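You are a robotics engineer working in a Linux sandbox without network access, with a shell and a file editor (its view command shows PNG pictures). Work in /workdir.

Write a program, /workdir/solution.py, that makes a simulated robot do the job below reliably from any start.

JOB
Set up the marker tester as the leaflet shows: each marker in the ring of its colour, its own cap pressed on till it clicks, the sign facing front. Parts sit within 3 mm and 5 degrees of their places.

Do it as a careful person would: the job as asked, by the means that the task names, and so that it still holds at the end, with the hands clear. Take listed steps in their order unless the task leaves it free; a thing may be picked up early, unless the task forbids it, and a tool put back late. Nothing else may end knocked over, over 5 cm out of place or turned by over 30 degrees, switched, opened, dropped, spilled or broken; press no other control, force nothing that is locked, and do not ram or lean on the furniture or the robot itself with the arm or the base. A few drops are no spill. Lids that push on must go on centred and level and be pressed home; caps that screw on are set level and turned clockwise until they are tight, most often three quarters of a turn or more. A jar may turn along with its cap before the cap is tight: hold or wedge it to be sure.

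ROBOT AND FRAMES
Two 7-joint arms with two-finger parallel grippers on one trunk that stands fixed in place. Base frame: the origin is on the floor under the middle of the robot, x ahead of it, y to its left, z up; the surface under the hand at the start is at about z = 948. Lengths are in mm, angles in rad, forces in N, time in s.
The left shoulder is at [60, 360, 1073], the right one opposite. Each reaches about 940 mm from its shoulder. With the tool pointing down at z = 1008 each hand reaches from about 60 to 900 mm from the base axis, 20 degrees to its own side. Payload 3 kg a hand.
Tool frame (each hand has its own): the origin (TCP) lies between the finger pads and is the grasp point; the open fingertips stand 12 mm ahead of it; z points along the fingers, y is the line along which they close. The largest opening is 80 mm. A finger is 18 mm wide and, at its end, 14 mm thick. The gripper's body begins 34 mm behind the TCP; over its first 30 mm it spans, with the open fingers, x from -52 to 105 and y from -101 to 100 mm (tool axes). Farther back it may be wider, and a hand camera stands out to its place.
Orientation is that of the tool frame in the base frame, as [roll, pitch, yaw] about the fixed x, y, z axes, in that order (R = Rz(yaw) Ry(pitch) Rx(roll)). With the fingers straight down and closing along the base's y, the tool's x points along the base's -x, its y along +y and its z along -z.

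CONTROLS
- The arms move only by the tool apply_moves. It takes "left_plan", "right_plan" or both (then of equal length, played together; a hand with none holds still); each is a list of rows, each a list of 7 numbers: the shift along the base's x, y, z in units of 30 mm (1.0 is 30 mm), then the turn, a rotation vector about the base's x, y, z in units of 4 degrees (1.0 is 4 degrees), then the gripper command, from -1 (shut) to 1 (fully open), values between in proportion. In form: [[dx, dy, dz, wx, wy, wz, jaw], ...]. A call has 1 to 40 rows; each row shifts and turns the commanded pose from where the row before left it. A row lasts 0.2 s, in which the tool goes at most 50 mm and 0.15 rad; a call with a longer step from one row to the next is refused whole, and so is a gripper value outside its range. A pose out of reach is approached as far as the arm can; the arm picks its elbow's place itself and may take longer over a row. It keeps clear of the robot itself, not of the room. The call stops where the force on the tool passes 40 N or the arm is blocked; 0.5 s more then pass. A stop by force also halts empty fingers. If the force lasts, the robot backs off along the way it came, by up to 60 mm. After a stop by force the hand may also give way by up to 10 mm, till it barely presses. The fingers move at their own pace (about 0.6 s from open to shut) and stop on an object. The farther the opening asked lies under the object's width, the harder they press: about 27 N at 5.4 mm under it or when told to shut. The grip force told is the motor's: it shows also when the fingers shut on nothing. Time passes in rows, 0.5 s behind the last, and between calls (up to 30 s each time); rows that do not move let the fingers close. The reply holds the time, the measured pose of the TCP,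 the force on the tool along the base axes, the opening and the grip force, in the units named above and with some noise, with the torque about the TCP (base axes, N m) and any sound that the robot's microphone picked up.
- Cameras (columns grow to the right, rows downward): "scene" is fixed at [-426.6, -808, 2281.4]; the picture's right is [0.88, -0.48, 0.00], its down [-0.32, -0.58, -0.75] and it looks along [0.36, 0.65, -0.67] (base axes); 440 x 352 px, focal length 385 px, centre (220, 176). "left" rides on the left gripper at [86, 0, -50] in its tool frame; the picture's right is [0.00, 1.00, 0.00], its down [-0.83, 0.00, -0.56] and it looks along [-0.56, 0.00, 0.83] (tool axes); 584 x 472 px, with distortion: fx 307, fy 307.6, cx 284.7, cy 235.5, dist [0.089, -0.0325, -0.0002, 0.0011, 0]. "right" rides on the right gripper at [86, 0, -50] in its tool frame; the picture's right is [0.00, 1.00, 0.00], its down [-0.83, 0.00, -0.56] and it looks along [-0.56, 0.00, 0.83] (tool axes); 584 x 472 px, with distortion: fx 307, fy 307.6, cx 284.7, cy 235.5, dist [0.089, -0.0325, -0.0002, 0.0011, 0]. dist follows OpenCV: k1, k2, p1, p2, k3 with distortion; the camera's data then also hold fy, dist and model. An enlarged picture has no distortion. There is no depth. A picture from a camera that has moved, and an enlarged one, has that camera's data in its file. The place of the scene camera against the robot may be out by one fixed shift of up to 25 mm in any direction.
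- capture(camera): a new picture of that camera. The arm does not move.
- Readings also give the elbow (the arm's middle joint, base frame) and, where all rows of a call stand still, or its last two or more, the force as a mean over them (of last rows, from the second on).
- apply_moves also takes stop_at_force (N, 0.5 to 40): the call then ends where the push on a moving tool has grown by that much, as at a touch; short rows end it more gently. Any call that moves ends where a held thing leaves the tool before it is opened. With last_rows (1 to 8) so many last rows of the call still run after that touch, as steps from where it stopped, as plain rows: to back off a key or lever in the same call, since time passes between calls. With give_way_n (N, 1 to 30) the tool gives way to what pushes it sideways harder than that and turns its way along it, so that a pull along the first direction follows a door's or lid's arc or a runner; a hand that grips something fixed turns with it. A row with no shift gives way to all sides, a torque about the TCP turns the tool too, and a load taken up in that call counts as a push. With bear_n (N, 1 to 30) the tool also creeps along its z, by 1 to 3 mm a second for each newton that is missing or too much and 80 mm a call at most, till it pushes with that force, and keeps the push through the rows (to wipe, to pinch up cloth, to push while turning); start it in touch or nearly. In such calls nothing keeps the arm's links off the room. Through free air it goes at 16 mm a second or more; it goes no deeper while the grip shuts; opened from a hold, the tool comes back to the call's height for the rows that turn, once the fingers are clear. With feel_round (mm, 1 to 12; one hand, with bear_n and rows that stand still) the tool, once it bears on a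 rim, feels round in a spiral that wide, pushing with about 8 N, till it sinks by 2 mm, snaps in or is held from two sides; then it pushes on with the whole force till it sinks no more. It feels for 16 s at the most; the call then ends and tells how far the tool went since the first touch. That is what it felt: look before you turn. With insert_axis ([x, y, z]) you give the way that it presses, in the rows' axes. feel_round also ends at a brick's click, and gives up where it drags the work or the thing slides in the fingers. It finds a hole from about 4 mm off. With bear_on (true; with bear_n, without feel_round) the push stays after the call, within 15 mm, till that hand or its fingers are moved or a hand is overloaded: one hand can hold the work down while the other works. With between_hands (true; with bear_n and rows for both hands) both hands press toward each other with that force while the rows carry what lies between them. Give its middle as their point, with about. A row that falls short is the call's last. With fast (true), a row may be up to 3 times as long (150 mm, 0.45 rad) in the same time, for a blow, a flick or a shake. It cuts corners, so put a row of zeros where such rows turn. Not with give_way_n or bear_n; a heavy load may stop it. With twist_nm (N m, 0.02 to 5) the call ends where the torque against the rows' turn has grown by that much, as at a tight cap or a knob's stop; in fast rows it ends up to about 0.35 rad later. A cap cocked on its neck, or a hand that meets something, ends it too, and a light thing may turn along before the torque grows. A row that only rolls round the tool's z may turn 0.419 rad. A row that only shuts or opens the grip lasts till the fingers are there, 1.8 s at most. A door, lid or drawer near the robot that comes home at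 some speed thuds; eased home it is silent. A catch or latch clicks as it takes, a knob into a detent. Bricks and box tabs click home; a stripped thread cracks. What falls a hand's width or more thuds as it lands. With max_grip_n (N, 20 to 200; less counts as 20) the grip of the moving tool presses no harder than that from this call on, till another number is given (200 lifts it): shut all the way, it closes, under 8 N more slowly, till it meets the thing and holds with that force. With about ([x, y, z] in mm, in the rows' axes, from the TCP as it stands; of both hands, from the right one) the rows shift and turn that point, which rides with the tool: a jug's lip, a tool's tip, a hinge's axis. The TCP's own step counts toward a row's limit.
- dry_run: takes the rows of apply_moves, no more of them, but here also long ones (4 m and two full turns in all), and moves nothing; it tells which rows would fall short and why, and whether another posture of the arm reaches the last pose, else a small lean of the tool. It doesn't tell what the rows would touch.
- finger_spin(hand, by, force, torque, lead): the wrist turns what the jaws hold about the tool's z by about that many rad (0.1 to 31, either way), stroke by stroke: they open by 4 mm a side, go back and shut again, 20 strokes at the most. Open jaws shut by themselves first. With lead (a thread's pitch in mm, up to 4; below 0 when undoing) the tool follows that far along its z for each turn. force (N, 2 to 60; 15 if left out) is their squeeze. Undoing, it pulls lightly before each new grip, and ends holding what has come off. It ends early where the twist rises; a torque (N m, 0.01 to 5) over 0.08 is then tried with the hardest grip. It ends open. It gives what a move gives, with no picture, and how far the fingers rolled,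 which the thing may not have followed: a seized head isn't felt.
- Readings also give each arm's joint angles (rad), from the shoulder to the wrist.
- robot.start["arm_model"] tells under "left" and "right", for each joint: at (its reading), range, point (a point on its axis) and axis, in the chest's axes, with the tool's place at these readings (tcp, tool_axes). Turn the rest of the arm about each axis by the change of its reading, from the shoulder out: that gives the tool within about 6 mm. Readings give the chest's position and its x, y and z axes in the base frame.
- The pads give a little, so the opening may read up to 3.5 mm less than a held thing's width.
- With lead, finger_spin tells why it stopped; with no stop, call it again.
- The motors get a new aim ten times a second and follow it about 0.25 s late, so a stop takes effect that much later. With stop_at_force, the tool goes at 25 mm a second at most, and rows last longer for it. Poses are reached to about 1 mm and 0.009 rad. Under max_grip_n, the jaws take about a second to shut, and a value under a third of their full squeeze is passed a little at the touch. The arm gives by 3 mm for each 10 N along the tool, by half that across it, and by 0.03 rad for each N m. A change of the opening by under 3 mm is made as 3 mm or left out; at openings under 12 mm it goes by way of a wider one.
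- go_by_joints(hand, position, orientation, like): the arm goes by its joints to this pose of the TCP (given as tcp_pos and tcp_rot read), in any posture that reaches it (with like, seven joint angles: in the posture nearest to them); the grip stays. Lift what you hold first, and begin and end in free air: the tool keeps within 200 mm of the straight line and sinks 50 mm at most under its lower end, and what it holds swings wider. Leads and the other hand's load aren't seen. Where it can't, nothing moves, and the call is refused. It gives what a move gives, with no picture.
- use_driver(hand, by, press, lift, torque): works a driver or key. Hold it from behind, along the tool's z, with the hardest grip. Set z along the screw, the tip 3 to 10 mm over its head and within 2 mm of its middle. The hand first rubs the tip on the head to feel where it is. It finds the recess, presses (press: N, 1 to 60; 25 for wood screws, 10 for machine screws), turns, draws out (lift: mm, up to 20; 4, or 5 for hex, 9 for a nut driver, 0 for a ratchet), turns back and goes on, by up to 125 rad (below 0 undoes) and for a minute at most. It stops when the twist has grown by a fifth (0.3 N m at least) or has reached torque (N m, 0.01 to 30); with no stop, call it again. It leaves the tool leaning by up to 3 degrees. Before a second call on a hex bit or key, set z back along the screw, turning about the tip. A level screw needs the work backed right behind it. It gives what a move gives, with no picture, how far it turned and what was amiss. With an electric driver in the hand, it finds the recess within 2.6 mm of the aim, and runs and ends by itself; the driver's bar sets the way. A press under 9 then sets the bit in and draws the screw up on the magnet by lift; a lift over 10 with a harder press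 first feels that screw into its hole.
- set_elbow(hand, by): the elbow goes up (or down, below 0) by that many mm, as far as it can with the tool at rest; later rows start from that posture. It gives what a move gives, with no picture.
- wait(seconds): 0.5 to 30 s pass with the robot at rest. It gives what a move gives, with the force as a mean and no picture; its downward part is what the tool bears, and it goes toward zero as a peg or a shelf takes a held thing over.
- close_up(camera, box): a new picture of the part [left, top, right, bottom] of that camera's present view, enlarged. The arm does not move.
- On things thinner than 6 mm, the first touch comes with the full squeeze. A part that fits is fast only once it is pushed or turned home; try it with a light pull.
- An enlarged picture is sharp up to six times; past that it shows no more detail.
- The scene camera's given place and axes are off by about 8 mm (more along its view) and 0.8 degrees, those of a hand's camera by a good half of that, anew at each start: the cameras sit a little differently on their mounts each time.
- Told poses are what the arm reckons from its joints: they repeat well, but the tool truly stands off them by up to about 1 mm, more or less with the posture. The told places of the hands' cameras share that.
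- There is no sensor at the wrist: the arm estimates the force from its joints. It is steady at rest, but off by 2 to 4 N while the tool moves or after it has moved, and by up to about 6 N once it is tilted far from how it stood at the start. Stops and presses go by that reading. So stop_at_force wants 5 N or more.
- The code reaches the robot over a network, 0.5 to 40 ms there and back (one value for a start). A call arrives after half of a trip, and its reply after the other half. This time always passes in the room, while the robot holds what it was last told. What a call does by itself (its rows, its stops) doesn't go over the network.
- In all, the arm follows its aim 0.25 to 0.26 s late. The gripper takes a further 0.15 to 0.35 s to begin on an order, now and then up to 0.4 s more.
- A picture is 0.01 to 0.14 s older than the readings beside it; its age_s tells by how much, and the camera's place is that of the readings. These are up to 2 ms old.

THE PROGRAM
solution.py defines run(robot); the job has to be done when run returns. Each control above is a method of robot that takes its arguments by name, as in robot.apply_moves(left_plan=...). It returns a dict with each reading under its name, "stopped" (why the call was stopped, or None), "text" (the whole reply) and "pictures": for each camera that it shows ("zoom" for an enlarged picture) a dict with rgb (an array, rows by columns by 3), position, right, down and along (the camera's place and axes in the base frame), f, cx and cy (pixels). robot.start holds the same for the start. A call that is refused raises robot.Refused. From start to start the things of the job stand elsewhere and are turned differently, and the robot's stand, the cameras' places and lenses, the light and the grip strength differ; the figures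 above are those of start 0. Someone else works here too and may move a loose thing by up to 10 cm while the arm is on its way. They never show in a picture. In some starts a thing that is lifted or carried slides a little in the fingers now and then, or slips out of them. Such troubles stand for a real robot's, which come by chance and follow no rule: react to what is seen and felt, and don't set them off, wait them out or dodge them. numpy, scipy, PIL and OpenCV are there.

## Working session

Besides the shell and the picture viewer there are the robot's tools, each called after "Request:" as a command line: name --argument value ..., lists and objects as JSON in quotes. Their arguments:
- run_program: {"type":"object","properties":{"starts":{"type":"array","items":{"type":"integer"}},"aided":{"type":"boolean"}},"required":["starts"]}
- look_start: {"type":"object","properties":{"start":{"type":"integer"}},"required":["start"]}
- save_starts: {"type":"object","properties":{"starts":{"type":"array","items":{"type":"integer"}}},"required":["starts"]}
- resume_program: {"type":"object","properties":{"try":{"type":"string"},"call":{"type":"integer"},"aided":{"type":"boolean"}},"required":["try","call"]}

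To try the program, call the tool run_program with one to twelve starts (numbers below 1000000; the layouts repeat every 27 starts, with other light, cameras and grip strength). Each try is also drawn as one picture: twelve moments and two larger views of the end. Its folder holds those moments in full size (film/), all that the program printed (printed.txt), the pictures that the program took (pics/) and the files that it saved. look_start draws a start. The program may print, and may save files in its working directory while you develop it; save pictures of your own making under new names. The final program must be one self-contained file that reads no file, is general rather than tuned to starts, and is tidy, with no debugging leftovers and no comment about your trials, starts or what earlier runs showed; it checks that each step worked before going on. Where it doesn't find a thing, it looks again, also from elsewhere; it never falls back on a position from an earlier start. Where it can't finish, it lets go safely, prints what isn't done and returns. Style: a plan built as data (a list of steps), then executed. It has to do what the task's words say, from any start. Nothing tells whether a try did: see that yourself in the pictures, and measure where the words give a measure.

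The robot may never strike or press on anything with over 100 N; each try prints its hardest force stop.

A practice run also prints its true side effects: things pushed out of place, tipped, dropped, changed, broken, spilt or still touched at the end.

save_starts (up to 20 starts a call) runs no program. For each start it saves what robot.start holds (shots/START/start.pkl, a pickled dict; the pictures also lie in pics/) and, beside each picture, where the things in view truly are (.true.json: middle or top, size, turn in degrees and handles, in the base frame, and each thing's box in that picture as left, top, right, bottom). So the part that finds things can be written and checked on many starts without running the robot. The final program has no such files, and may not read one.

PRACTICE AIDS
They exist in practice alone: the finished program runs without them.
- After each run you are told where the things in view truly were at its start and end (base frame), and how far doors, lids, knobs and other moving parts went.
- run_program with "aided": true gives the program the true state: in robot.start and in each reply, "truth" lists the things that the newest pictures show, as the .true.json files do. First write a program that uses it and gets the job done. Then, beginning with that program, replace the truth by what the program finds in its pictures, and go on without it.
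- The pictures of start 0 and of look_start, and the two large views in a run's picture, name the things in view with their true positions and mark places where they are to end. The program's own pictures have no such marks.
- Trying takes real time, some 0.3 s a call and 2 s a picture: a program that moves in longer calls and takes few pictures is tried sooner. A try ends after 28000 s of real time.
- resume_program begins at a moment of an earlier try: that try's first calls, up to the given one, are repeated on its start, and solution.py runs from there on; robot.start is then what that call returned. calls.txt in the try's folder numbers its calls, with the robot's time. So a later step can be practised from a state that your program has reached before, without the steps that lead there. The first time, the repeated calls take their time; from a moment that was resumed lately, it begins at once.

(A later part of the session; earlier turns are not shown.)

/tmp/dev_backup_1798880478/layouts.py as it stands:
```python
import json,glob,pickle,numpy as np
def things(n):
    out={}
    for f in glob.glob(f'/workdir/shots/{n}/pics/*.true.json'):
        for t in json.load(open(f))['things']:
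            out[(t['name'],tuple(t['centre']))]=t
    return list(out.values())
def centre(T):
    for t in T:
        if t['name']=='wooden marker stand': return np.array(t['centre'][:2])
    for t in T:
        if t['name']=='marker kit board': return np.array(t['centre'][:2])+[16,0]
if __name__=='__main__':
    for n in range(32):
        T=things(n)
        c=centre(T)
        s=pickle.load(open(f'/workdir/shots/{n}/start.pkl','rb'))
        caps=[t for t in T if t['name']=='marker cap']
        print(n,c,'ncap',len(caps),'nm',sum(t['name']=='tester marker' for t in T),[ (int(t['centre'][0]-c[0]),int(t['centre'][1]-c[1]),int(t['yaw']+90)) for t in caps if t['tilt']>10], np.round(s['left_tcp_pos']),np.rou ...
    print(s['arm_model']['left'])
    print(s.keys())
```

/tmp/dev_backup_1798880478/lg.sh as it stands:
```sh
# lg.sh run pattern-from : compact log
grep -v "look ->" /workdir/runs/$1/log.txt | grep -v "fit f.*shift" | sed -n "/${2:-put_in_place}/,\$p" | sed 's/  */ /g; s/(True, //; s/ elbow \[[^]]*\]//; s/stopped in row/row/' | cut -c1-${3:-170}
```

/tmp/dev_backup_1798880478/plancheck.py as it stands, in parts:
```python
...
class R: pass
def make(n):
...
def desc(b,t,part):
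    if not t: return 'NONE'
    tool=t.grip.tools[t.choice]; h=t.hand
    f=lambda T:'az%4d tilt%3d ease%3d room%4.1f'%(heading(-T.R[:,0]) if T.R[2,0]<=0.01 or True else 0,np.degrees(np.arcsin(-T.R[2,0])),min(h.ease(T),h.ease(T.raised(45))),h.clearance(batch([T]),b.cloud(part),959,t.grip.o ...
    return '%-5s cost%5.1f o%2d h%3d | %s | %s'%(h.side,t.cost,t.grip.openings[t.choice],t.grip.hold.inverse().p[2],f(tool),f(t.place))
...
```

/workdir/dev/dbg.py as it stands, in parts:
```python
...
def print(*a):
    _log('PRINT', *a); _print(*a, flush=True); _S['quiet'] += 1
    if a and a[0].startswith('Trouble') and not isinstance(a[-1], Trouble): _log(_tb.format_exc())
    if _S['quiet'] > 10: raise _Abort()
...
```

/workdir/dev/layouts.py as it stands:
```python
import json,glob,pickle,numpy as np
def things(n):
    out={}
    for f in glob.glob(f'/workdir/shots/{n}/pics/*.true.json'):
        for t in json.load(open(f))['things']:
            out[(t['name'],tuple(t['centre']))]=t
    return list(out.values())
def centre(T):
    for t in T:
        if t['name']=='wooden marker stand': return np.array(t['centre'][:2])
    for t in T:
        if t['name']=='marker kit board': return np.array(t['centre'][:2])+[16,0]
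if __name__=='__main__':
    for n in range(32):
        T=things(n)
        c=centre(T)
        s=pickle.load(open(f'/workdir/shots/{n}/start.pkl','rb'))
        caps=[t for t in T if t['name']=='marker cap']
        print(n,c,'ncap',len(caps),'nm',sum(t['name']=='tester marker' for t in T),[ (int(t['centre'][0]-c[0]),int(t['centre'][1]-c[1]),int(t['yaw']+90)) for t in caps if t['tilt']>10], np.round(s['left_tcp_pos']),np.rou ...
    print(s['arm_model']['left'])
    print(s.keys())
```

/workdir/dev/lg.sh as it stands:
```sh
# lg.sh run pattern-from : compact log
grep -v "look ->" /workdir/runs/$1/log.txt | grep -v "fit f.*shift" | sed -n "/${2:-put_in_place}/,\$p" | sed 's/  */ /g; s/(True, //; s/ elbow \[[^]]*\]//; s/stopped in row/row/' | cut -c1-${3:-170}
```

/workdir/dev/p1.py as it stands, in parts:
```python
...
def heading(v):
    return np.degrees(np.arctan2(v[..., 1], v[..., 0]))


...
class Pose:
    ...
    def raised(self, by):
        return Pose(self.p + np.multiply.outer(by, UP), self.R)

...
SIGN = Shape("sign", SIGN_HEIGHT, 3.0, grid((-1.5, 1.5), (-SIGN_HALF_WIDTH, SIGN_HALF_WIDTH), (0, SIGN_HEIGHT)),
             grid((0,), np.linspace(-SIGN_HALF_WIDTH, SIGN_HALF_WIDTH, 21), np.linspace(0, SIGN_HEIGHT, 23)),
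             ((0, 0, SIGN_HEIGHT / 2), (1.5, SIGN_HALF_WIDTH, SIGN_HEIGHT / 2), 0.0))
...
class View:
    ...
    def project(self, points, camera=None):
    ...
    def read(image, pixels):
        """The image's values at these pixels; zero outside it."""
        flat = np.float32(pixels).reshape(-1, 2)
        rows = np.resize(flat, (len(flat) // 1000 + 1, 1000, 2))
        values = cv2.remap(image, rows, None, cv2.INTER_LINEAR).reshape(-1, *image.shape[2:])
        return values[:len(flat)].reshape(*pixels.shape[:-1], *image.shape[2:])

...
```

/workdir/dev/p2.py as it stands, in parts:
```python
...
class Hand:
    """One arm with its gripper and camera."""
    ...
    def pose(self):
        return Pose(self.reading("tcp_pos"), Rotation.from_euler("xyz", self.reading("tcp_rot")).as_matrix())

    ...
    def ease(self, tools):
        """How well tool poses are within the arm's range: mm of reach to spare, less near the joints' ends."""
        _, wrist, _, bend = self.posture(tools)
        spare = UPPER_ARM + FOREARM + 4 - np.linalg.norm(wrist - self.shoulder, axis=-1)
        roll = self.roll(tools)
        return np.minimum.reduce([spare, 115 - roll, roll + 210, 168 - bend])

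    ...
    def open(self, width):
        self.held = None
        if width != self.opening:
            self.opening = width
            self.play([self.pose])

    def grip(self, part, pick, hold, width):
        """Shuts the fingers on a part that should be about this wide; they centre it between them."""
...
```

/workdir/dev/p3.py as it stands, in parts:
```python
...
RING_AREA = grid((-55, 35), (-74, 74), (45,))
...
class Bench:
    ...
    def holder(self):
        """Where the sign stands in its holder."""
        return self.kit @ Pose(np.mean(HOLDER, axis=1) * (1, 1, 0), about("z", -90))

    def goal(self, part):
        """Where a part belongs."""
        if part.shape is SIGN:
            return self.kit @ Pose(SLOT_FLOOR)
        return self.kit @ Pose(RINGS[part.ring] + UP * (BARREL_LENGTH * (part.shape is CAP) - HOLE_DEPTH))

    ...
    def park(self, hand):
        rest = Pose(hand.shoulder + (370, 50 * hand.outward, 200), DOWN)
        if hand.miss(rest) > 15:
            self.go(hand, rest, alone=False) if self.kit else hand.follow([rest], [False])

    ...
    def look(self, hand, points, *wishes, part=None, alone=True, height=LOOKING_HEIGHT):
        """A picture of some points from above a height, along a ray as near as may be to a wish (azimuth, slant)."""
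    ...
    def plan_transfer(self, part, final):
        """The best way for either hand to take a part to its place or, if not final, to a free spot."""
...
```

```bash
cd /workdir && cat > /tmp/lk.py <<'E'
import sys; sys.argv=['x']
exec(open('/workdir/dev/plancheck.py').read().split("if __name__")[0])
from scipy.spatial.transform import Rotation
def setpose(h,T):
    h.reply=dict(h.reply); h.reply[h.side+'_tcp_pos']=list(T.p); h.reply[h.side+'_tcp_rot']=list(Rotation.from_matrix(T.R).as_euler('xyz'))
Hand.can_follow=lambda s,st:True
Hand.follow=lambda s,st,*a,**k:(print('   route',[list(map(int,x.p)) for x in st]),setpose(s,st[-1]))
Hand.open=lambda s,w:None
def pic(s,points=None):
    px=s.lens.project(points,s.pose@s.eye); print('  ',s.side,'az %.0f tilt %.0f'%(heading(-s.pose.R[:,0]),np.degrees(np.arcsin(-s.pose.R[2,0]))),s.pose.p.round(),'eye',(s.pose@s.eye).p.round(),'px',px.min(0).round(),px.max(0).round(),'ease',s.ease(s.pose).round())
Hand.picture=pic
for n in (0,1,2,5,13):
    b=make(n); b.surveyed=True; print('==',n,b.kit.p)
    sign=b.parts[SIGN,None]
    for az in (-65,-25): b.look(b.right,b.holder(SIGN.outline),(az,56))
    for p in b.parts.values():
        if p is not sign: p.pose=b.goal(p)
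    t0=time.time(); t=b.plan_transfer(sign,True); print(desc(b,t,sign),time.time()-t0)
    h=t.hand; b.park(b.other[h]); setpose(h,t.place.raised(45)); h.held=sign; h.hold=t.grip.hold; sign.pose=h.pose@h.hold
    for lift in (45,0):
        setpose(h,t.place.raised(lift)); sign.pose=h.pose@h.hold
        for az in (-75,-25):
            t0=time.time(); b.look(b.left,np.vstack([sign.pose(SIGN.outline),b.kit(RING_AREA)]),(az,56),alone=False); print('   %.1fs'%(time.time()-t0))
    h.held=None; setpose(h,t.place.raised(45))
    for hh in b.hands: b.park(hh)
E
python3 /tmp/lk.py 2>&1 | cut -c1-190
```

```text
== 0 [741.  60. 959.]
   route [[430, 410, 1273]]
   route [[713, -148, 1169]]
   right az -60 tilt 31 [ 714. -149. 1169.] eye [ 664.  -63. 1169.] px [140.  43.] [383. 324.] ease 37.0
   route [[648, -181, 1190]]
   right az -20 tilt 31 [ 649. -181. 1190.] eye [ 555. -147. 1190.] px [228.  20.] [315. 311.] ease 78.0
right cost  9.4 o24 h163 | az   0 tilt 59 ease102 room30.0 | az  89 tilt 59 ease 20 room18.5 0.0930325984954834
   route [[710, 223, 1273]]
   left az -70 tilt 31 [ 710.  224. 1274.] eye [ 676.  319. 1272.] px [204.  39.] [351. 322.] ease 82.0
   0.1s
   route [[619, 146, 1273]]
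   left az -30 tilt 31 [ 619.  147. 1274.] eye [ 532.  198. 1272.] px [184.  25.] [379. 318.] ease 119.0
   0.1s
   route [[717, 202, 1228]]
   left az -70 tilt 31 [ 718.  202. 1228.] eye [ 684.  298. 1226.] px [195.  49.] [358. 318.] ease 98.0
   0.1s
   route [[638, 135, 1228]]
   left az -30 tilt 31 [ 639.  135. 1228.] eye [ 551.  186. 1226.] px [170.  33.] [387. 314.] ease 124.0
   0.1s
   route [[430, 410, 1273]]
   route [[430, -409, 1273]]
== 1 [741. 160. 959.]
   route [[429, 409, 1272]]
   route [[713, -48, 1169]]
   right az -60 tilt 31 [ 713.  -49. 1169.] eye [ 664.   37. 1169.] px [141.  44.] [384. 324.] ease 30.0
   route [[648, -81, 1190]]
   right az -20 tilt 31 [ 648.  -81. 1190.] eye [ 555.  -47. 1190.] px [229.  21.] [316. 311.] ease 70.0
right cost 13.0 o24 h162 | az   0 tilt 79 ease 94 room30.0 | az  89 tilt 79 ease 12 room21.2 0.07616376876831055
   route [[710, 323, 1273]]
   left az -70 tilt 31 [ 710.  324. 1274.] eye [ 676.  419. 1272.] px [203.  40.] [351. 322.] ease 78.0
   0.1s
   route [[606, 219, 1273]]
   left az -20 tilt 31 [ 606.  219. 1274.] eye [ 511.  254. 1272.] px [186.  32.] [377. 317.] ease 120.0
   0.1s
   route [[717, 302, 1228]]
   left az -70 tilt 31 [ 718.  302. 1228.] eye [ 684.  398. 1226.] px [195.  50.] [358. 319.] ease 93.0
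   0.1s
   route [[638, 235, 1228]]
   left az -30 tilt 31 [ 639.  235. 1228.] eye [ 551.  286. 1226.] px [170.  34.] [387. 315.] ease 123.0
   0.1s
   route [[429, 409, 1272]]
   route [[429, -410, 1272]]
== 2 [741.  10. 959.]
   route [[430, 409, 1273]]
   route [[713, -198, 1169]]
   right az -60 tilt 31 [ 713. -198. 1169.] eye [ 664. -112. 1169.] px [140.  44.] [383. 324.] ease 41.0
   route [[648, -231, 1190]]
   right az -20 tilt 31 [ 648. -231. 1190.] eye [ 555. -197. 1190.] px [228.  21.] [315. 311.] ease 83.0
right cost  8.7 o24 h163 | az   0 tilt 55 ease106 room30.0 | az  89 tilt 55 ease 24 room18.2 0.09607124328613281
   route [[710, 173, 1273]]
   left az -70 tilt 31 [ 710.  174. 1274.] eye [ 676.  269. 1272.] px [203.  40.] [351. 322.] ease 79.0
   0.1s
   route [[619, 97, 1273]]
   left az -30 tilt 31 [ 619.   97. 1274.] eye [ 532.  148. 1272.] px [183.  26.] [378. 319.] ease 120.0
   0.1s
   route [[718, 152, 1228]]
   left az -70 tilt 31 [ 718.  152. 1228.] eye [ 684.  248. 1226.] px [194.  50.] [358. 319.] ease 93.0
   0.1s
   route [[638, 85, 1228]]
   left az -30 tilt 31 [ 639.   86. 1228.] eye [ 551.  136. 1226.] px [170.  34.] [387. 315.] ease 120.0
   0.1s
   route [[430, 409, 1273]]
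   route [[430, -410, 1273]]
== 5 [741. 110. 959.]
   route [[429, 410, 1273]]
   route [[713, -98, 1169]]
   right az -60 tilt 31 [ 713.  -99. 1169.] eye [ 664.  -12. 1169.] px [141.  43.] [383. 324.] ease 33.0
   route [[648, -131, 1190]]
   right az -20 tilt 31 [ 648. -132. 1190.] eye [ 555.  -97. 1190.] px [228.  21.] [315. 311.] ease 74.0
right cost 10.6 o24 h162 | az   0 tilt 70 ease 98 room30.0 | az  89 tilt 70 ease 18 room19.6 0.08793163299560547
   route [[710, 273, 1273]]
   left az -70 tilt 31 [ 710.  274. 1274.] eye [ 676.  369. 1272.] px [204.  40.] [351. 322.] ease 82.0
   0.1s
   route [[618, 196, 1273]]
   left az -30 tilt 31 [ 619.  197. 1274.] eye [ 532.  248. 1272.] px [184.  26.] [378. 319.] ease 118.0
   0.1s
   route [[717, 252, 1228]]
   left az -70 tilt 31 [ 718.  252. 1228.] eye [ 684.  348. 1226.] px [195.  50.] [358. 319.] ease 96.0
   0.1s
   route [[638, 185, 1228]]
   left az -30 tilt 31 [ 639.  185. 1228.] eye [ 551.  236. 1226.] px [170.  34.] [387. 315.] ease 125.0
   0.1s
   route [[429, 410, 1273]]
   route [[429, -410, 1273]]
== 13 [741. 160. 959.]
   route [[429, 409, 1272]]
   route [[713, -48, 1169]]
   right az -60 tilt 31 [ 713.  -49. 1169.] eye [ 664.   38. 1169.] px [141.  44.] [383. 324.] ease 30.0
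   route [[648, -81, 1189]]
   right az -20 tilt 31 [ 649.  -82. 1190.] eye [ 555.  -47. 1190.] px [228.  21.] [315. 311.] ease 70.0
right cost 13.0 o24 h162 | az   0 tilt 79 ease 94 room30.0 | az  89 tilt 79 ease 12 room21.2 0.07769966125488281
   route [[710, 323, 1273]]
   left az -70 tilt 31 [ 710.  324. 1274.] eye [ 676.  419. 1272.] px [204.  40.] [351. 322.] ease 78.0
   0.1s
   route [[606, 219, 1273]]
   left az -20 tilt 31 [ 606.  219. 1274.] eye [ 511.  254. 1272.] px [186.  32.] [377. 317.] ease 120.0
   0.1s
   route [[718, 302, 1228]]
   left az -70 tilt 31 [ 718.  302. 1228.] eye [ 684.  398. 1226.] px [195.  50.] [359. 319.] ease 93.0
   0.1s
   route [[638, 235, 1228]]
   left az -30 tilt 31 [ 639.  235. 1228.] eye [ 551.  286. 1226.] px [170.  34.] [387. 315.] ease 123.0
   0.1s
   route [[429, 409, 1272]]
   route [[429, -410, 1272]]
```

Request:
run_program --starts '[2,5,8,13,17,20]' --aided true

```text
start 2: the program ran to its end; ended at 434 s after 289 calls; force stops 0; side effects: none; picture: runs/019_start2/film.png
truly, at the start (base frame, mm): tester marker middle [790.0, 185.0, 1022.0], turned -90.0 degrees; tester marker middle [720.0, 185.0, 1022.0], turned -90.0 degrees; tester marker middle [790.0, 245.0, 1022.0], turned -90.0 degrees; tester marker middle [650.0, 185.0, 1022.0], turned -90.0 degrees; tester marker middle [720.0, 245.0, 1022.0], turned -90.0 degrees; tester marker middle [650.0, 245.0, 1022.0], turned -90.0 degrees; marker sign middle [755.0, -271.0, 1046.0], turned 180.0 degrees; marker cap middle [790.0, -205.0, 982.0], turned -90.0 degrees; marker cap middle [650.0, -145.0, 982.0], turned -90.0 degrees; marker cap middle [720.0, -145.0, 982.0], turned -90.0 degrees; marker cap middle [793.0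, -125.0, 969.0], turned 51.0 degrees; marker cap middle [650.0, -205.0, 982.0], turned -90.0 degrees; marker cap middle [720.0, -205.0, 982.0], turned -90.0 degrees; marker kit board middle [725.0, 10.0, 965.0], turned -90.0 degrees; wooden marker stand middle [741.0, 10.0, 986.0], turned -90.0 degrees; kitchen scale tare button middle [619.0, 480.0, 967.0], slid to -0.0 (shut 0.0, open 2.0)
truly, at the end (base frame, mm): tester marker middle [790.0, 185.0, 1022.0], turned -90.0 degrees; tester marker middle [720.0, 185.0, 1022.0], turned -90.0 degrees; tester marker middle [790.0, 245.0, 1022.0], turned -90.0 degrees; tester marker middle [754.0, 62.0, 1050.0], turned -130.0 degrees; tester marker middle [754.0, 10.0, 1050.0], turned -70.0 degrees; tester marker middle [754.0, -42.0, 1050.0], turned -140.0 degrees; marker sign middle [755.0, -271.0, 1046.0], turned -180.0 degrees; marker cap middle [790.0, -205.0, 982.0], turned -90.0 degrees; marker cap middle [650.0, -145.0, 982.0], turned -90.0 degrees; marker cap middle [720.0, -145.0, 982.0], turned -90.0 degrees; marker cap middle [822.0, -138.0, 969.0], turned 50.0 degrees; marker cap middle [754.0, 10.0, 1102.0], turned -71.0 degrees; marker cap middle [754.0, -42.0, 1102.0], turned 23.0 degrees; kitchen scale middle [705.0, 535.0, 957.0], turned -90.0 degrees
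truly, parts that move: kitchen scale tare button slides from 0 (shut) to 2 (open) mm: -0 at the start, -0 to -0 on the way, -0 at the end
Trouble: the right hand found no route
Trouble: the right hand found no route
Trouble: the right hand found no route
Trouble: the right hand found no route
Trouble: the right hand found no route
Trouble: the blue cap is no longer where it was
Not done: red marker, orange marker, green marker, blue cap, red cap, orange cap, green cap, sign

start 5: the program ran to its end; ended at 632 s after 401 calls; force stops 0; side effects: none; picture: runs/019_start5/film.png
truly, at the start (base frame, mm): tester marker middle [790.0, 285.0, 1022.0], turned -90.0 degrees; tester marker middle [720.0, 285.0, 1022.0], turned -90.0 degrees; tester marker middle [790.0, 345.0, 1022.0], turned -90.0 degrees; tester marker middle [650.0, 285.0, 1022.0], turned -90.0 degrees; tester marker middle [720.0, 345.0, 1022.0], turned -90.0 degrees; tester marker middle [650.0, 345.0, 1022.0], turned -90.0 degrees; marker sign middle [755.0, -171.0, 1046.0], turned 180.0 degrees; marker cap middle [800.0, -120.0, 969.0], turned -39.0 degrees; marker cap middle [650.0, -45.0, 982.0], turned -90.0 degrees; marker cap middle [720.0, -45.0, 982.0], turned -90.0 degrees; marker cap middle [807.0, -35.0, 969.0], turned -6.0 degrees; marker cap middle [650.0, -105.0, 982.0], turned -90.0 degrees; marker cap middle [720.0, -105.0, 982.0], turned -90.0 degrees; marker kit board middle [725.0, 110.0, 965.0], turned -90.0 degrees; wooden marker stand middle [741.0, 110.0, 986.0], turned -90.0 degrees; kitchen scale tare button middle [619.0, 580.0, 967.0], slid to -0.0 (shut 0.0, open 2.0)
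truly, at the end (base frame, mm): tester marker middle [707.0, 162.0, 1030.0], turned -90.0 degrees; tester marker middle [707.0, 110.0, 1030.0], turned -91.0 degrees; tester marker middle [707.0, 59.0, 1030.0], turned -50.0 degrees; tester marker middle [753.0, 163.0, 1050.0], turned -102.0 degrees; tester marker middle [753.0, 110.0, 1050.0], turned -80.0 degrees; tester marker middle [753.0, 58.0, 1050.0], turned -101.0 degrees; marker sign middle [787.0, 111.0, 1081.0], turned -90.0 degrees; marker cap middle [707.0, 162.0, 1082.0], turned 116.0 degrees; marker cap middle [707.0, 110.0, 1082.0], turned -91.0 degrees; marker cap middle [707.0, 59.0, 1082.0], turned -61.0 degrees; marker cap middle [753.0, 163.0, 1102.0], turned -171.0 degrees; marker cap middle [753.0, 110.0, 1102.0], turned -60.0 degrees; marker cap middle [753.0, 58.0, 1102.0], turned -81.0 degrees
truly, parts that move: kitchen scale tare button slides from 0 (shut) to 2 (open) mm: -0 at the start, -0 to -0 on the way, -0 at the end
Trouble: the red cap is no longer where it was
The marker tester is set up.

start 8: the program ran to its end; ended at 639 s after 414 calls; force stops 0; side effects: none; picture: runs/019_start8/film.png
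truly, at the start (base frame, mm): tester marker middle [790.0, 235.0, 1022.0], turned -90.0 degrees; tester marker middle [720.0, 235.0, 1022.0], turned -90.0 degrees; tester marker middle [790.0, 295.0, 1022.0], turned -90.0 degrees; tester marker middle [650.0, 235.0, 1022.0], turned -90.0 degrees; tester marker middle [720.0, 295.0, 1022.0], turned -90.0 degrees; tester marker middle [650.0, 295.0, 1022.0], turned -90.0 degrees; marker sign middle [755.0, -222.0, 1046.0], turned 180.0 degrees; marker cap middle [807.0, -151.0, 969.0], turned 0.0 degrees; marker cap middle [650.0, -95.0, 982.0], turned -90.0 degrees; marker cap middle [720.0, -95.0, 982.0], turned -90.0 degrees; marker cap middle [790.0, -95.0, 982.0], turned -90.0 degrees; marker cap middle [633.0, -137.0, 969.0], turned -65.0 degrees; marker cap middle [720.0, -155.0, 982.0], turned -90.0 degrees; marker kit board middle [725.0, 60.0, 965.0], turned -90.0 degrees; wooden marker stand middle [741.0, 60.0, 986.0], turned -90.0 degrees
truly, at the end (base frame, mm): tester marker middle [708.0, 112.0, 1030.0], turned -90.0 degrees; tester marker middle [708.0, 60.0, 1030.0], turned -101.0 degrees; tester marker middle [708.0, 8.0, 1030.0], turned -51.0 degrees; tester marker middle [754.0, 112.0, 1050.0], turned -130.0 degrees; tester marker middle [755.0, 60.0, 1050.0], turned -80.0 degrees; tester marker middle [754.0, 8.0, 1050.0], turned -70.0 degrees; marker sign middle [789.0, 61.0, 1081.0], turned -90.0 degrees; marker cap middle [708.0, 112.0, 1082.0], turned 177.0 degrees; marker cap middle [708.0, 60.0, 1082.0], turned -101.0 degrees; marker cap middle [708.0, 8.0, 1082.0], turned -61.0 degrees; marker cap middle [754.0, 112.0, 1102.0], turned 20.0 degrees; marker cap middle [755.0, 60.0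, 1102.0], turned 129.0 degrees; marker cap middle [754.0, 8.0, 1102.0], turned 0.0 degrees
truly, parts that move: kitchen scale tare button slides from 0 (shut) to 2 (open) mm: -0 at the start, -0 to -0 on the way, -0 at the end
Trouble: the purple cap is no longer where it was
Trouble: the purple cap is no longer where it was
The marker tester is set up.

start 13: the program ran to its end; ended at 321 s after 238 calls; force stops 0; side effects: none; picture: runs/019_start13/film.png
truly, at the start (base frame, mm): tester marker middle [790.0, 335.0, 1022.0], turned -90.0 degrees; tester marker middle [720.0, 335.0, 1022.0], turned -90.0 degrees; tester marker middle [790.0, 395.0, 1022.0], turned -90.0 degrees; tester marker middle [650.0, 335.0, 1022.0], turned -90.0 degrees; tester marker middle [720.0, 395.0, 1022.0], turned -90.0 degrees; tester marker middle [650.0, 395.0, 1022.0], turned -90.0 degrees; marker sign middle [755.0, -122.0, 1046.0], turned 180.0 degrees; marker cap middle [790.0, -55.0, 982.0], turned -90.0 degrees; marker cap middle [650.0, 5.0, 982.0], turned -90.0 degrees; marker cap middle [720.0, 5.0, 982.0], turned -90.0 degrees; marker cap middle [798.0, -10.0, 969.0], turned -60.0 degrees; marker cap middle [636.0, -39.0, 969.0], turned -72.0 degrees; marker cap middle [720.0, -55.0, 982.0], turned -90.0 degrees; marker kit board middle [725.0, 160.0, 965.0], turned -90.0 degrees; wooden marker stand middle [741.0, 160.0, 986.0], turned -90.0 degrees
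truly, at the end (base frame, mm): tester marker middle [790.0, 335.0, 1022.0], turned -90.0 degrees; tester marker middle [720.0, 335.0, 1022.0], turned -90.0 degrees; tester marker middle [790.0, 395.0, 1022.0], turned -90.0 degrees; tester marker middle [754.0, 212.0, 1050.0], turned -110.0 degrees; tester marker middle [754.0, 160.0, 1050.0], turned -80.0 degrees; tester marker middle [754.0, 108.0, 1050.0], turned -100.0 degrees; marker sign middle [755.0, -122.0, 1046.0], turned 180.0 degrees; marker cap middle [790.0, -55.0, 982.0], turned -90.0 degrees; marker cap middle [650.0, 5.0, 982.0], turned -90.0 degrees; marker cap middle [720.0, 5.0, 982.0], turned -90.0 degrees; marker cap middle [799.0, -13.0, 968.0], turned -60.0 degrees; marker cap middle [754.0, 160.0, 1102.0], turned 176.0 degrees; marker cap middle [754.0, 108.0, 1102.0], turned -80.0 degrees
truly, parts that move: kitchen scale tare button slides from 0 (shut) to 2 (open) mm: -0 at the start, -0 to -0 on the way, -0 at the end
Trouble: there is no room to take the blue cap
Trouble: there is no room to take the blue cap
Trouble: there is no room to take the blue cap
Trouble: there is no room to take the blue cap
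Trouble: there is no room to take the blue cap
Trouble: there is no room to take the blue cap
Not done: red marker, orange marker, green marker, blue cap, red cap, orange cap, green cap, sign

start 17: the program ran to its end; ended at 620 s after 404 calls; force stops 0; side effects: none; picture: runs/019_start17/film.png
truly, at the start (base frame, mm): tester marker middle [790.0, 235.0, 1022.0], turned -90.0 degrees; tester marker middle [720.0, 235.0, 1022.0], turned -90.0 degrees; tester marker middle [790.0, 295.0, 1022.0], turned -90.0 degrees; tester marker middle [650.0, 235.0, 1022.0], turned -90.0 degrees; tester marker middle [720.0, 295.0, 1022.0], turned -90.0 degrees; tester marker middle [650.0, 295.0, 1022.0], turned -90.0 degrees; marker sign middle [755.0, -222.0, 1046.0], turned 180.0 degrees; marker cap middle [790.0, -155.0, 982.0], turned -90.0 degrees; marker cap middle [650.0, -95.0, 982.0], turned -90.0 degrees; marker cap middle [720.0, -95.0, 982.0], turned -90.0 degrees; marker cap middle [791.0, -70.0, 969.0], turned 46.0 degrees; marker cap middle [667.0, -145.0, 969.0], turned 2.0 degrees; marker cap middle [720.0, -155.0, 982.0], turned -90.0 degrees; marker kit board middle [725.0, 60.0, 965.0], turned -90.0 degrees; wooden marker stand middle [741.0, 60.0, 986.0], turned -90.0 degrees
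truly, at the end (base frame, mm): tester marker middle [708.0, 112.0, 1030.0], turned -101.0 degrees; tester marker middle [708.0, 60.0, 1030.0], turned -100.0 degrees; tester marker middle [708.0, 8.0, 1030.0], turned -51.0 degrees; tester marker middle [754.0, 112.0, 1050.0], turned -130.0 degrees; tester marker middle [754.0, 60.0, 1050.0], turned -80.0 degrees; tester marker middle [754.0, 8.0, 1050.0], turned -71.0 degrees; marker sign middle [791.0, 60.0, 1081.0], turned -90.0 degrees; marker cap middle [708.0, 112.0, 1082.0], turned -81.0 degrees; marker cap middle [708.0, 60.0, 1082.0], turned -100.0 degrees; marker cap middle [708.0, 8.0, 1082.0], turned -61.0 degrees; marker cap middle [754.0, 112.0, 1102.0], turned -168.0 degrees; marker cap middle [754.0, 60.0, 1102.0], turned -156.0 degrees; marker cap middle [754.0, 8.0, 1102.0], turned 10.0 degrees
truly, parts that move: kitchen scale tare button slides from 0 (shut) to 2 (open) mm: -0 at the start, -0 to -0 on the way, -0 at the end
Trouble: the blue cap is no longer where it was
The marker tester is set up.

start 20: the program ran to its end; ended at 656 s after 441 calls; force stops 0; side effects: none; picture: runs/019_start20/film.png
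truly, at the start (base frame, mm): tester marker middle [790.0, 185.0, 1022.0], turned -90.0 degrees; tester marker middle [720.0, 185.0, 1022.0], turned -90.0 degrees; tester marker middle [790.0, 245.0, 1022.0], turned -90.0 degrees; tester marker middle [650.0, 185.0, 1022.0], turned -90.0 degrees; tester marker middle [720.0, 245.0, 1022.0], turned -90.0 degrees; tester marker middle [650.0, 245.0, 1022.0], turned -90.0 degrees; marker sign middle [755.0, -272.0, 1046.0], turned 180.0 degrees; marker cap middle [790.0, -205.0, 982.0], turned -90.0 degrees; marker cap middle [635.0, -159.0, 969.0], turned 31.0 degrees; marker cap middle [720.0, -145.0, 982.0], turned -90.0 degrees; marker cap middle [790.0, -145.0, 982.0], turned -90.0 degrees; marker cap middle [650.0, -205.0, 982.0], turned -90.0 degrees; marker cap middle [709.0, -191.0, 969.0], turned -73.0 degrees; marker kit board middle [725.0, 10.0, 965.0], turned -90.0 degrees; kitchen scale tare button middle [619.0, 480.0, 967.0], slid to -0.0 (shut 0.0, open 2.0); wooden marker stand middle [741.0, 10.0, 986.0], turned -90.0 degrees
truly, at the end (base frame, mm): tester marker middle [708.0, 62.0, 1030.0], turned -100.0 degrees; tester marker middle [708.0, 10.0, 1030.0], turned -91.0 degrees; tester marker middle [708.0, -42.0, 1030.0], turned -50.0 degrees; tester marker middle [754.0, 62.0, 1050.0], turned -130.0 degrees; tester marker middle [754.0, 10.0, 1050.0], turned -70.0 degrees; tester marker middle [754.0, -42.0, 1050.0], turned -139.0 degrees; marker sign middle [755.0, -272.0, 1046.0], turned 180.0 degrees; marker cap middle [708.0, 62.0, 1082.0], turned -60.0 degrees; marker cap middle [708.0, 10.0, 1082.0], turned 127.0 degrees; marker cap middle [708.0, -42.0, 1082.0], turned -70.0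 degrees; marker cap middle [754.0, 62.0, 1102.0], turned -79.0 degrees; marker cap middle [754.0, 10.0, 1102.0], turned -79.0 degrees; marker cap middle [754.0, -42.0, 1102.0], turned -166.0 degrees; kitchen scale middle [705.0, 535.0, 957.0], turned -90.0 degrees
truly, parts that move: kitchen scale tare button slides from 0 (shut) to 2 (open) mm: -0 at the start, -0 to -0 on the way, -0 at the end
Trouble: the orange cap is no longer where it was
Trouble: the orange cap is not seen in the fingers
Trouble: the orange cap did not click
Trouble: the orange cap did not click
Trouble: the orange cap did not click
Trouble: the orange cap did not click
Not done: orange cap, sign
```

```bash
cd /workdir && sh dev/lg.sh 019_start2 'put_in_place blue cap' 200 | head -60; echo; grep -n "put_in_place blue cap" -A40 runs/019_start2/log.txt | grep -c dry
```

```text
[ 228 375] put_in_place blue cap call 164
[ 233 382] refit -> (np.True_, 'blue cap at [ 792.4 -121.7 968.7] tilt 90.0 head 143 err [-2.6 1.3 -0.3] (tilt 90 yaw 143.0)')
[ 233 382] mouth_evidence -> -2.06
[ 233 382] tell_ends -> (np.True_, 'blue cap at [ 792.4 -121.7 968.7] tilt 90.0 head -37 err [-2.6 1.3 -0.3] (tilt 90 yaw 143.0)')
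[ 233 384] choose_transfer -> blue cap final=False right cost 17.7 open 28 pick [ 784.6 -117.1 977.8] az -36 tilt -10 place [619.7 89. 977.8] az 164 tilt -10
[ 243 399] refit -> (np.True_, 'blue cap at [ 793.8 -121.7 968.7] tilt 90.0 head -37 err [-1.2 1.3 -0.3] (tilt 90 yaw 143.0)')
[ 248 407] feel -> touched=False off [-0.1 -0.5 0.4] F [-0.3, 0.1, -1.4]
[ 249 409] grip -> opening 18.4 at [ 786. -117.5 978.2] off [-0.1 -0.5 0.4] call 176
[ 251 414] PRINT Trouble: the right hand found no route
[ 251 428] stopped: row 12 (right hand): the force on the tool changed by as much as was asked; the commanded pose now call 178
[ 255 428] feel -> touched=True off [ 0.3 0.1 74.7] F [0.4, -0.1, -0.8]
[ 258 434] put_in_place blue cap call 180
[ 258 434] find blue cap
[ 267 450] refit -> (np.True_, 'blue cap at [ 795.5 -119.3 968.7] tilt 90.0 head 142 err [-1.5 0.7 -0.3] (tilt 90 yaw 142.0)')
[ 267 450] find -> blue cap at [ 795.5 -119.3 968.7] tilt 90.0 head 142 err [-1.5 0.7 -0.3] (tilt 90 yaw 142.0)
[ 270 455] refit -> (np.True_, 'blue cap at [ 795.2 -118.9 968.7] tilt 90.0 head 143 err [-1.8 1.1 -0.3] (tilt 90 yaw 142.0)')
[ 270 455] mouth_evidence -> -0.52
[ 272 460] refit -> (np.True_, 'blue cap at [ 795.3 -118.7 968.7] tilt 90.0 head 143 err [-1.7 1.3 -0.3] (tilt 90 yaw 142.0)')
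[ 272 460] mouth_evidence -> -2.18
[ 272 460] tell_ends -> (np.True_, 'blue cap at [ 795.3 -118.7 968.7] tilt 90.0 head -37 err [-1.7 1.3 -0.3] (tilt 90 yaw 142.0)')
[ 272 462] choose_transfer -> blue cap final=False right cost 19.6 open 28 pick [ 787.5 -114. 977.8] az -36 tilt -10 place [619.7 88.9 977.8] az 164 tilt -10
[ 280 475] refit -> (np.True_, 'blue cap at [ 796.3 -118.6 968.7] tilt 90.0 head -38 err [-0.7 1.4 -0.3] (tilt 90 yaw 142.0)')
[ 284 482] feel -> touched=False off [-1. 0.3 0.2] F [0.9, -0.4, -0.3]
[ 285 484] grip -> opening 18.4 at [ 787.7 -113.5 977.9] off [-1. 0.3 0.1] call 200
[ 286 489] PRINT Trouble: the right hand found no route
[ 286 503] stopped: row 13 (right hand): the force on the tool changed by as much as was asked; the commanded pose now call 202
[ 291 503] feel -> touched=True off [-0.2 -0.1 75.3] F [-0.7, 2.0, -0.8]
[ 293 509] put_in_place blue cap call 204
[ 293 509] find blue cap
[ 303 526] refit -> (np.True_, 'blue cap at [ 793.2 -122. 968.7] tilt 90.0 head 143 err [-1.8 1. -0.3] (tilt 90 yaw 142.0)')
[ 303 526] find -> blue cap at [ 793.2 -122. 968.7] tilt 90.0 head 143 err [-1.8 1. -0.3] (tilt 90 yaw 142.0)
[ 306 531] refit -> (np.True_, 'blue cap at [ 792.8 -121.7 968.7] tilt 90.0 head 143 err [-2.2 1.3 -0.3] (tilt 90 yaw 142.0)')
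[ 306 531] mouth_evidence -> -2.15
[ 306 531] tell_ends -> (np.True_, 'blue cap at [ 792.8 -121.7 968.7] tilt 90.0 head -37 err [-2.2 1.3 -0.3] (tilt 90 yaw 142.0)')
[ 306 533] choose_transfer -> blue cap final=False right cost 17.7 open 28 pick [ 785. -117. 977.8] az -36 tilt -10 place [619.7 89. 977.8] az 164 tilt -10
[ 316 549] refit -> (np.True_, 'blue cap at [ 794. -121.5 968.7] tilt 90.0 head -37 err [-1. 1.5 -0.3] (tilt 90 yaw 142.0)')
[ 320 555] feel -> touched=False off [0.4 0.6 0. ] F [1.2, 0.9, -2.2]
[ 321 558] grip -> opening 18.4 at [ 786.8 -117.2 978.4] off [ 0.5 -0.4 0.6] call 221
[ 323 562] PRINT Trouble: the right hand found no route
[ 323 574] stopped: row 13 (right hand): the force on the tool changed by as much as was asked; the commanded pose now call 223
[ 327 574] feel -> touched=True off [ 0.3 0.4 75.3] F [-1.1, 1.9, 0.6]
[ 330 579] put_in_place blue cap call 225
[ 330 579] find blue cap
[ 340 596] refit -> (np.True_, 'blue cap at [ 794.6 -120.2 968.7] tilt 90.0 head 143 err [-1.4 0.8 -0.3] (tilt 90 yaw 142.0)')
[ 340 596] find -> blue cap at [ 794.6 -120.2 968.7] tilt 90.0 head 143 err [-1.4 0.8 -0.3] (tilt 90 yaw 142.0)
[ 342 601] refit -> (np.True_, 'blue cap at [ 794.4 -119.7 968.7] tilt 90.0 head 143 err [-1.6 1.3 -0.3] (tilt 90 yaw 142.0)')
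[ 342 601] mouth_evidence -> -0.97
[ 345 606] refit -> (np.True_, 'blue cap at [ 794.5 -119.8 968.7] tilt 90.0 head 143 err [-1.5 1.2 -0.3] (tilt 90 yaw 142.0)')
[ 345 606] mouth_evidence -> -1.74
[ 345 606] tell_ends -> (np.True_, 'blue cap at [ 794.5 -119.8 968.7] tilt 90.0 head -37 err [-1.5 1.2 -0.3] (tilt 90 yaw 142.0)')
[ 345 608] choose_transfer -> blue cap final=False right cost 18.7 open 28 pick [ 786.8 -115.1 977.8] az -36 tilt -10 place [619.7 88.9 977.8] az 164 tilt -10
[ 352 620] refit -> (np.True_, 'blue cap at [ 795.4 -119.8 968.7] tilt 90.0 head -38 err [-0.6 1.2 -0.3] (tilt 90 yaw 142.0)')
[ 358 628] feel -> touched=False off [0. 0.2 0.6] F [2.1, 0.0, -1.8]
[ 359 631] grip -> opening 18.4 at [ 787.7 -114.8 978.5] off [0. 0.2 0.7] call 247
[ 361 635] PRINT Trouble: the right hand found no route
[ 361 646] stopped: row 13 (right hand): the force on the tool changed by as much as was asked; the commanded pose now call 249
[ 365 646] feel -> touched=True off [ 0. 0.2 74.7] F [0.8, -0.3, -1.9]
[ 368 652] put_in_place blue cap call 251
[ 368 652] find blue cap
[ 377 670] refit -> (np.True_, 'blue cap at [ 795.8 -118.5 968.7] tilt 90.0 head 142 err [-2.2 0.5 -0.3] (tilt 90 yaw 142.0)')

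0
```

```bash
cd /workdir && sh dev/lg.sh 019_start13 'put_in_place blue cap' 200 | head -30; echo; sh dev/lg.sh 019_start20 'put_in_place orange cap' 200 | head -70
```

```text
[ 267 441] put_in_place blue cap call 186
[ 274 451] refit -> (np.True_, 'blue cap at [799.1 -11.3 969.5] tilt 90.0 head 30 err [0.1 1.7 1.5] (tilt 90 yaw 30.0)')
[ 274 451] mouth_evidence -> -2.97
[ 274 451] tell_ends -> (np.True_, 'blue cap at [799.1 -11.3 969.5] tilt 90.0 head -150 err [0.1 1.7 1.5] (tilt 90 yaw 30.0)')
[ 274 452] PRINT Trouble: there is no room to take the blue cap
[ 274 452] put_in_place blue cap call 191
[ 274 452] find blue cap
[ 280 463] refit -> (np.True_, 'blue cap at [799. -11.1 969.5] tilt 90.0 head 29 err [-0. 1.9 1.5] (tilt 90 yaw 30.0)')
[ 280 463] find -> blue cap at [799. -11.1 969.5] tilt 90.0 head 29 err [-0. 1.9 1.5] (tilt 90 yaw 30.0)
[ 283 468] refit -> (np.True_, 'blue cap at [798.4 -11.8 969.5] tilt 90.0 head 30 err [-0.6 1.2 1.5] (tilt 90 yaw 30.0)')
[ 283 468] mouth_evidence -> -2.71
[ 283 468] tell_ends -> (np.True_, 'blue cap at [798.4 -11.8 969.5] tilt 90.0 head -150 err [-0.6 1.2 1.5] (tilt 90 yaw 30.0)')
[ 283 468] PRINT Trouble: there is no room to take the blue cap
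[ 283 468] put_in_place blue cap call 200
[ 283 468] find blue cap
[ 288 479] refit -> (np.True_, 'blue cap at [798.9 -11.1 969.5] tilt 90.0 head 30 err [-0.1 1.9 1.5] (tilt 90 yaw 30.0)')
[ 288 479] find -> blue cap at [798.9 -11.1 969.5] tilt 90.0 head 30 err [-0.1 1.9 1.5] (tilt 90 yaw 30.0)
[ 291 483] refit -> (np.True_, 'blue cap at [799. -11.2 969.5] tilt 90.0 head 30 err [-0. 1.8 1.5] (tilt 90 yaw 30.0)')
[ 291 483] mouth_evidence -> -3.11
[ 291 483] tell_ends -> (np.True_, 'blue cap at [799. -11.2 969.5] tilt 90.0 head -150 err [-0. 1.8 1.5] (tilt 90 yaw 30.0)')
[ 291 484] PRINT Trouble: there is no room to take the blue cap
[ 291 484] put_in_place blue cap call 209
[ 291 484] find blue cap
[ 297 495] refit -> (np.True_, 'blue cap at [799. -11.4 969.5] tilt 90.0 head 30 err [0. 1.6 1.5] (tilt 90 yaw 30.0)')
[ 297 495] find -> blue cap at [799. -11.4 969.5] tilt 90.0 head 30 err [0. 1.6 1.5] (tilt 90 yaw 30.0)
[ 300 500] refit -> (np.True_, 'blue cap at [798.6 -11.8 969.5] tilt 90.0 head 30 err [-0.4 1.2 1.5] (tilt 90 yaw 30.0)')
[ 300 500] mouth_evidence -> -3.27
[ 300 500] tell_ends -> (np.True_, 'blue cap at [798.6 -11.8 969.5] tilt 90.0 head -150 err [-0.4 1.2 1.5] (tilt 90 yaw 30.0)')
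[ 300 500] PRINT Trouble: there is no room to take the blue cap
[ 300 500] put_in_place blue cap call 218

[ 407 866] put_in_place orange cap call 276
[ 420 888] refit -> (False, 'orange cap at [ 634.2 -158.8 968.5] tilt 90.0 head 122 err [20.2 16.2 -0.5] (tilt 90 yaw 99.0)')
[ 420 888] PRINT Trouble: the orange cap is no longer where it was
[ 420 888] put_in_place orange cap call 282
[ 420 888] find orange cap
[ 425 896] refit -> (np.True_, 'orange cap at [ 612.7 -174.7 968.5] tilt 90.0 head 99 err [-1.3 0.3 -0.5] (tilt 90 yaw 99.0)')
[ 425 896] find -> orange cap at [ 612.7 -174.7 968.5] tilt 90.0 head 99 err [-1.3 0.3 -0.5] (tilt 90 yaw 99.0)
[ 430 905] refit -> (np.True_, 'orange cap at [ 614.4 -173.4 968.5] tilt 90.0 head 99 err [ 0.4 1.6 -0.5] (tilt 90 yaw 99.0)')
[ 430 905] mouth_evidence -> -2.64
[ 430 905] tell_ends -> (np.True_, 'orange cap at [ 614.4 -173.4 968.5] tilt 90.0 head -81 err [ 0.4 1.6 -0.5] (tilt 90 yaw 99.0)')
[ 430 910] choose_transfer -> orange cap final=True right cost 13.1 open 28 pick [ 615.2 -178.5 976.5] az -81 tilt -25 place [ 700.3 7. 1086.7] az 19 tilt 65
[ 444 935] refit -> (np.True_, 'orange cap at [ 613.7 -173.9 968.5] tilt 90.0 head -81 err [-0.3 1.1 -0.5] (tilt 90 yaw 99.0)')
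[ 448 942] feel -> touched=False off [-0.4 -0.2 -0.2] F [-0.7, -1.4, 4.2]
[ 449 944] grip -> opening 18.4 at [ 614.2 -179.2 976.3] off [-0.4 -0.2 -0.2] call 298
[ 457 968] PRINT Trouble: the orange cap is not seen in the fingers
[ 457 969] dry: right hand would fall short: row 2 (row 2: joint 6 at its end (1 is at the shoulder); short by 32.0 mm and 0.0 rad; another posture of the arm reaches the last pose)
[ 457 970] dry: right hand would fall short: row 2 (row 2: joint 6 at its end (1 is at the shoulder); short by 32.0 mm and 0.0 rad; another posture of the arm reaches the last pose)
[ 457 970] dry: right hand would fall short: row 3 (row 3: joint 6 at its end (1 is at the shoulder); short by 34.0 mm and 0.0 rad; another posture of the arm reaches the last pose)
[ 457 970] dry: right hand would fall short: row 2 (row 2: joint 6 at its end (1 is at the shoulder); short by 34.0 mm and 0.0 rad; another posture of the arm reaches the last pose)
[ 457 971] dry: right hand would fall short: row 3 (row 3: joint 6 at its end (1 is at the shoulder); short by 32.0 mm and 0.0 rad; another posture of the arm reaches the last pose)
[ 457 971] dry: right hand would fall short: row 2 (row 2: joint 6 at its end (1 is at the shoulder); short by 31.0 mm and 0.0 rad; another posture of the arm reaches the last pose)
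[ 457 983] heard snap call 309
[ 457 983] stopped: row 13 (right hand): the force on the tool changed by as much as was asked; the commanded pose now call 309
[ 461 983] feel -> touched=True off [ 0.6 -0.4 74.5] F [-0.6, -1.5, 0.8]
[ 463 989] put_in_place green cap call 311
[ 463 989] choose_transfer -> green cap final=True right cost 8.6 open 32 pick [ 717.4 -145.3 995.8] az 10 tilt 40 place [ 706.2 -43.4 1097. ] az 30 tilt 40
[ 469 999] refit -> (np.True_, 'green cap at [ 721.1 -144.6 980.4] tilt 0.3 head 105 err [ 1.1 0.4 -1.6] (tilt 0 yaw 0.0)')
[ 475 1008] feel -> touched=False off [ 0.1 -0.4 -0.7] F [1.1, -1.5, 0.3]
[ 476 1010] grip -> opening 18.6 at [ 719.5 -145.3 995.4] off [ 0.3 -0.5 -0.5] call 320
[ 483 1022] sight_held_rod -> goal off [-0.2 0.7 0.3] held green cap at [ 707.2 -43.1 1128.1] tilt 0.3 head -148 err [ 0.2 0.9 -0.9] (tilt 0 yaw 20.0)
[ 488 1037] feel -> touched=False off [ 0. -1.1 2.3] F [1.8, -0.5, 6.0]
[ 488 1044] heard snap call 329
[ 490 1044] press_down -> at [ 706.1 -43.5 1095.2] F [0.1, -0.2, 22.5]
[ 495 1054] put_in_place -> DONE green cap at [ 707.9 -42.5 1081.5] tilt 0.0 head 0 err [ 0.9 1.5 -47.5] (tilt 0 yaw 20.0)
[ 495 1054] put_in_place red cap call 332
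[ 495 1054] choose_transfer -> red cap final=True right cost 13.2 open 32 pick [ 788.1 -203.6 995.8] az -50 tilt 41 place [ 705.9 62.2 1097. ] az -20 tilt 40
[ 506 1071] refit -> (np.True_, 'red cap at [ 790.4 -205.5 980.5] tilt 0.6 head 115 err [ 0.4 -0.5 -1.5] (tilt 0 yaw 0.0)')
[ 510 1075] feel -> touched=False off [ 0.1 -0. -0. ] F [1.5, -1.0, -0.9]
[ 510 1076] grip -> opening 18.6 at [ 789.2 -203.9 995.9] off [ 0.2 -0. -0. ] call 340
[ 519 1098] sight_held_rod -> goal off [-0.6 0.1 -0.1] held red cap at [ 708.2 61. 1126. ] tilt 0.5 head -52 err [ 0.2 1. -1. ] (tilt 0 yaw 30.0)
[ 525 1114] feel -> touched=False off [-0.5 -0.3 2.4] F [2.2, 1.2, 5.2]
[ 525 1123] heard snap call 349
[ 527 1123] press_down -> at [ 704.7 61.8 1095.4] F [-0.8, 0.8, 23.8]
[ 531 1131] put_in_place -> DONE red cap at [ 707.7 61.5 1081.5] tilt 0.0 head 0 err [ -0.3 1.5 -45.5] (tilt 0 yaw 30.0)
[ 531 1131] put_in_place orange cap call 352
[ 531 1131] find orange cap
[ 542 1147] refit -> (np.True_, 'orange cap at [ 707.6 9.6 1081.2] tilt 0.3 head 24 err [-0.4 -0.4 -0.8] (tilt 0 yaw 218.0)')
[ 542 1147] find -> orange cap at [ 707.6 9.6 1081.2] tilt 0.3 head 24 err [-0.4 -0.4 -0.8] (tilt 0 yaw 218.0)
[ 542 1147] choose_transfer -> orange cap final=True left cost 11.5 open 32 pick [ 706.7 10.4 1097.2] az -40 tilt 25 place [ 706.8 10.3 1097.4] az -40 tilt 25
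[ 548 1157] refit -> (np.True_, 'orange cap at [ 707.7 9.2 1081.5] tilt 0.3 head -40 err [-0.3 -0.8 -0.5] (tilt 0 yaw 218.0)')
[ 552 1164] feel -> touched=False off [-0.3 0.1 0. ] F [0.3, 0.3, 1.3]
[ 553 1168] grip -> opening 18.4 at [ 706.4 10. 1097.5] off [-0.4 0. 0.1] call 369
[ 556 1179] press_down -> at [ 706.3 9.6 1097. ] F [-0.9, 0.8, 22.0]
[ 558 1189] press_down -> at [ 706.4 9.4 1097. ] F [-1.7, 0.2, 27.1]
[ 560 1200] press_down -> at [ 706.9 9.6 1096.9] F [-2.6, 0.4, 29.9]
[ 564 1214] PRINT Trouble: the orange cap did not click
[ 564 1214] put_in_place orange cap call 375
[ 564 1214] find orange cap
[ 570 1224] refit -> (np.True_, 'orange cap at [ 707.9 9.2 1080.9] tilt 0.4 head -1 err [-0.1 -0.8 -1.1] (tilt 0 yaw 218.0)')
[ 570 1224] find -> orange cap at [ 707.9 9.2 1080.9] tilt 0.4 head -1 err [-0.1 -0.8 -1.1] (tilt 0 yaw 218.0)
[ 570 1224] choose_transfer -> orange cap final=True left cost 11.9 open 32 pick [ 707. 10. 1096.8] az -40 tilt 25 place [ 706.8 10.3 1097.4] az -40 tilt 25
[ 576 1233] refit -> (np.True_, 'orange cap at [ 708.1 8.8 1081.3] tilt 0.5 head -47 err [ 0.1 -1.2 -0.7] (tilt 0 yaw 218.0)')
[ 582 1244] feel -> touched=False off [ 0.4 -0.1 -0.6] F [-2.1, 1.3, 1.6]
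[ 583 1246] grip -> opening 18.4 at [ 707.7 9.5 1096.7] off [ 0.4 -0.1 -0.5] call 391
[ 585 1255] press_down -> at [ 707.1 9.4 1096.4] F [-3.6, 1.6, 22.5]
[ 587 1266] press_down -> at [ 707.3 9. 1096.3] F [-3.4, 1.6, 27.9]
[ 589 1276] press_down -> at [ 707.5 8.7 1096.5] F [-3.1, 1.1, 30.8]
[ 594 1288] PRINT Trouble: the orange cap did not click
[ 594 1288] put_in_place orange cap call 397
[ 594 1288] find orange cap
```

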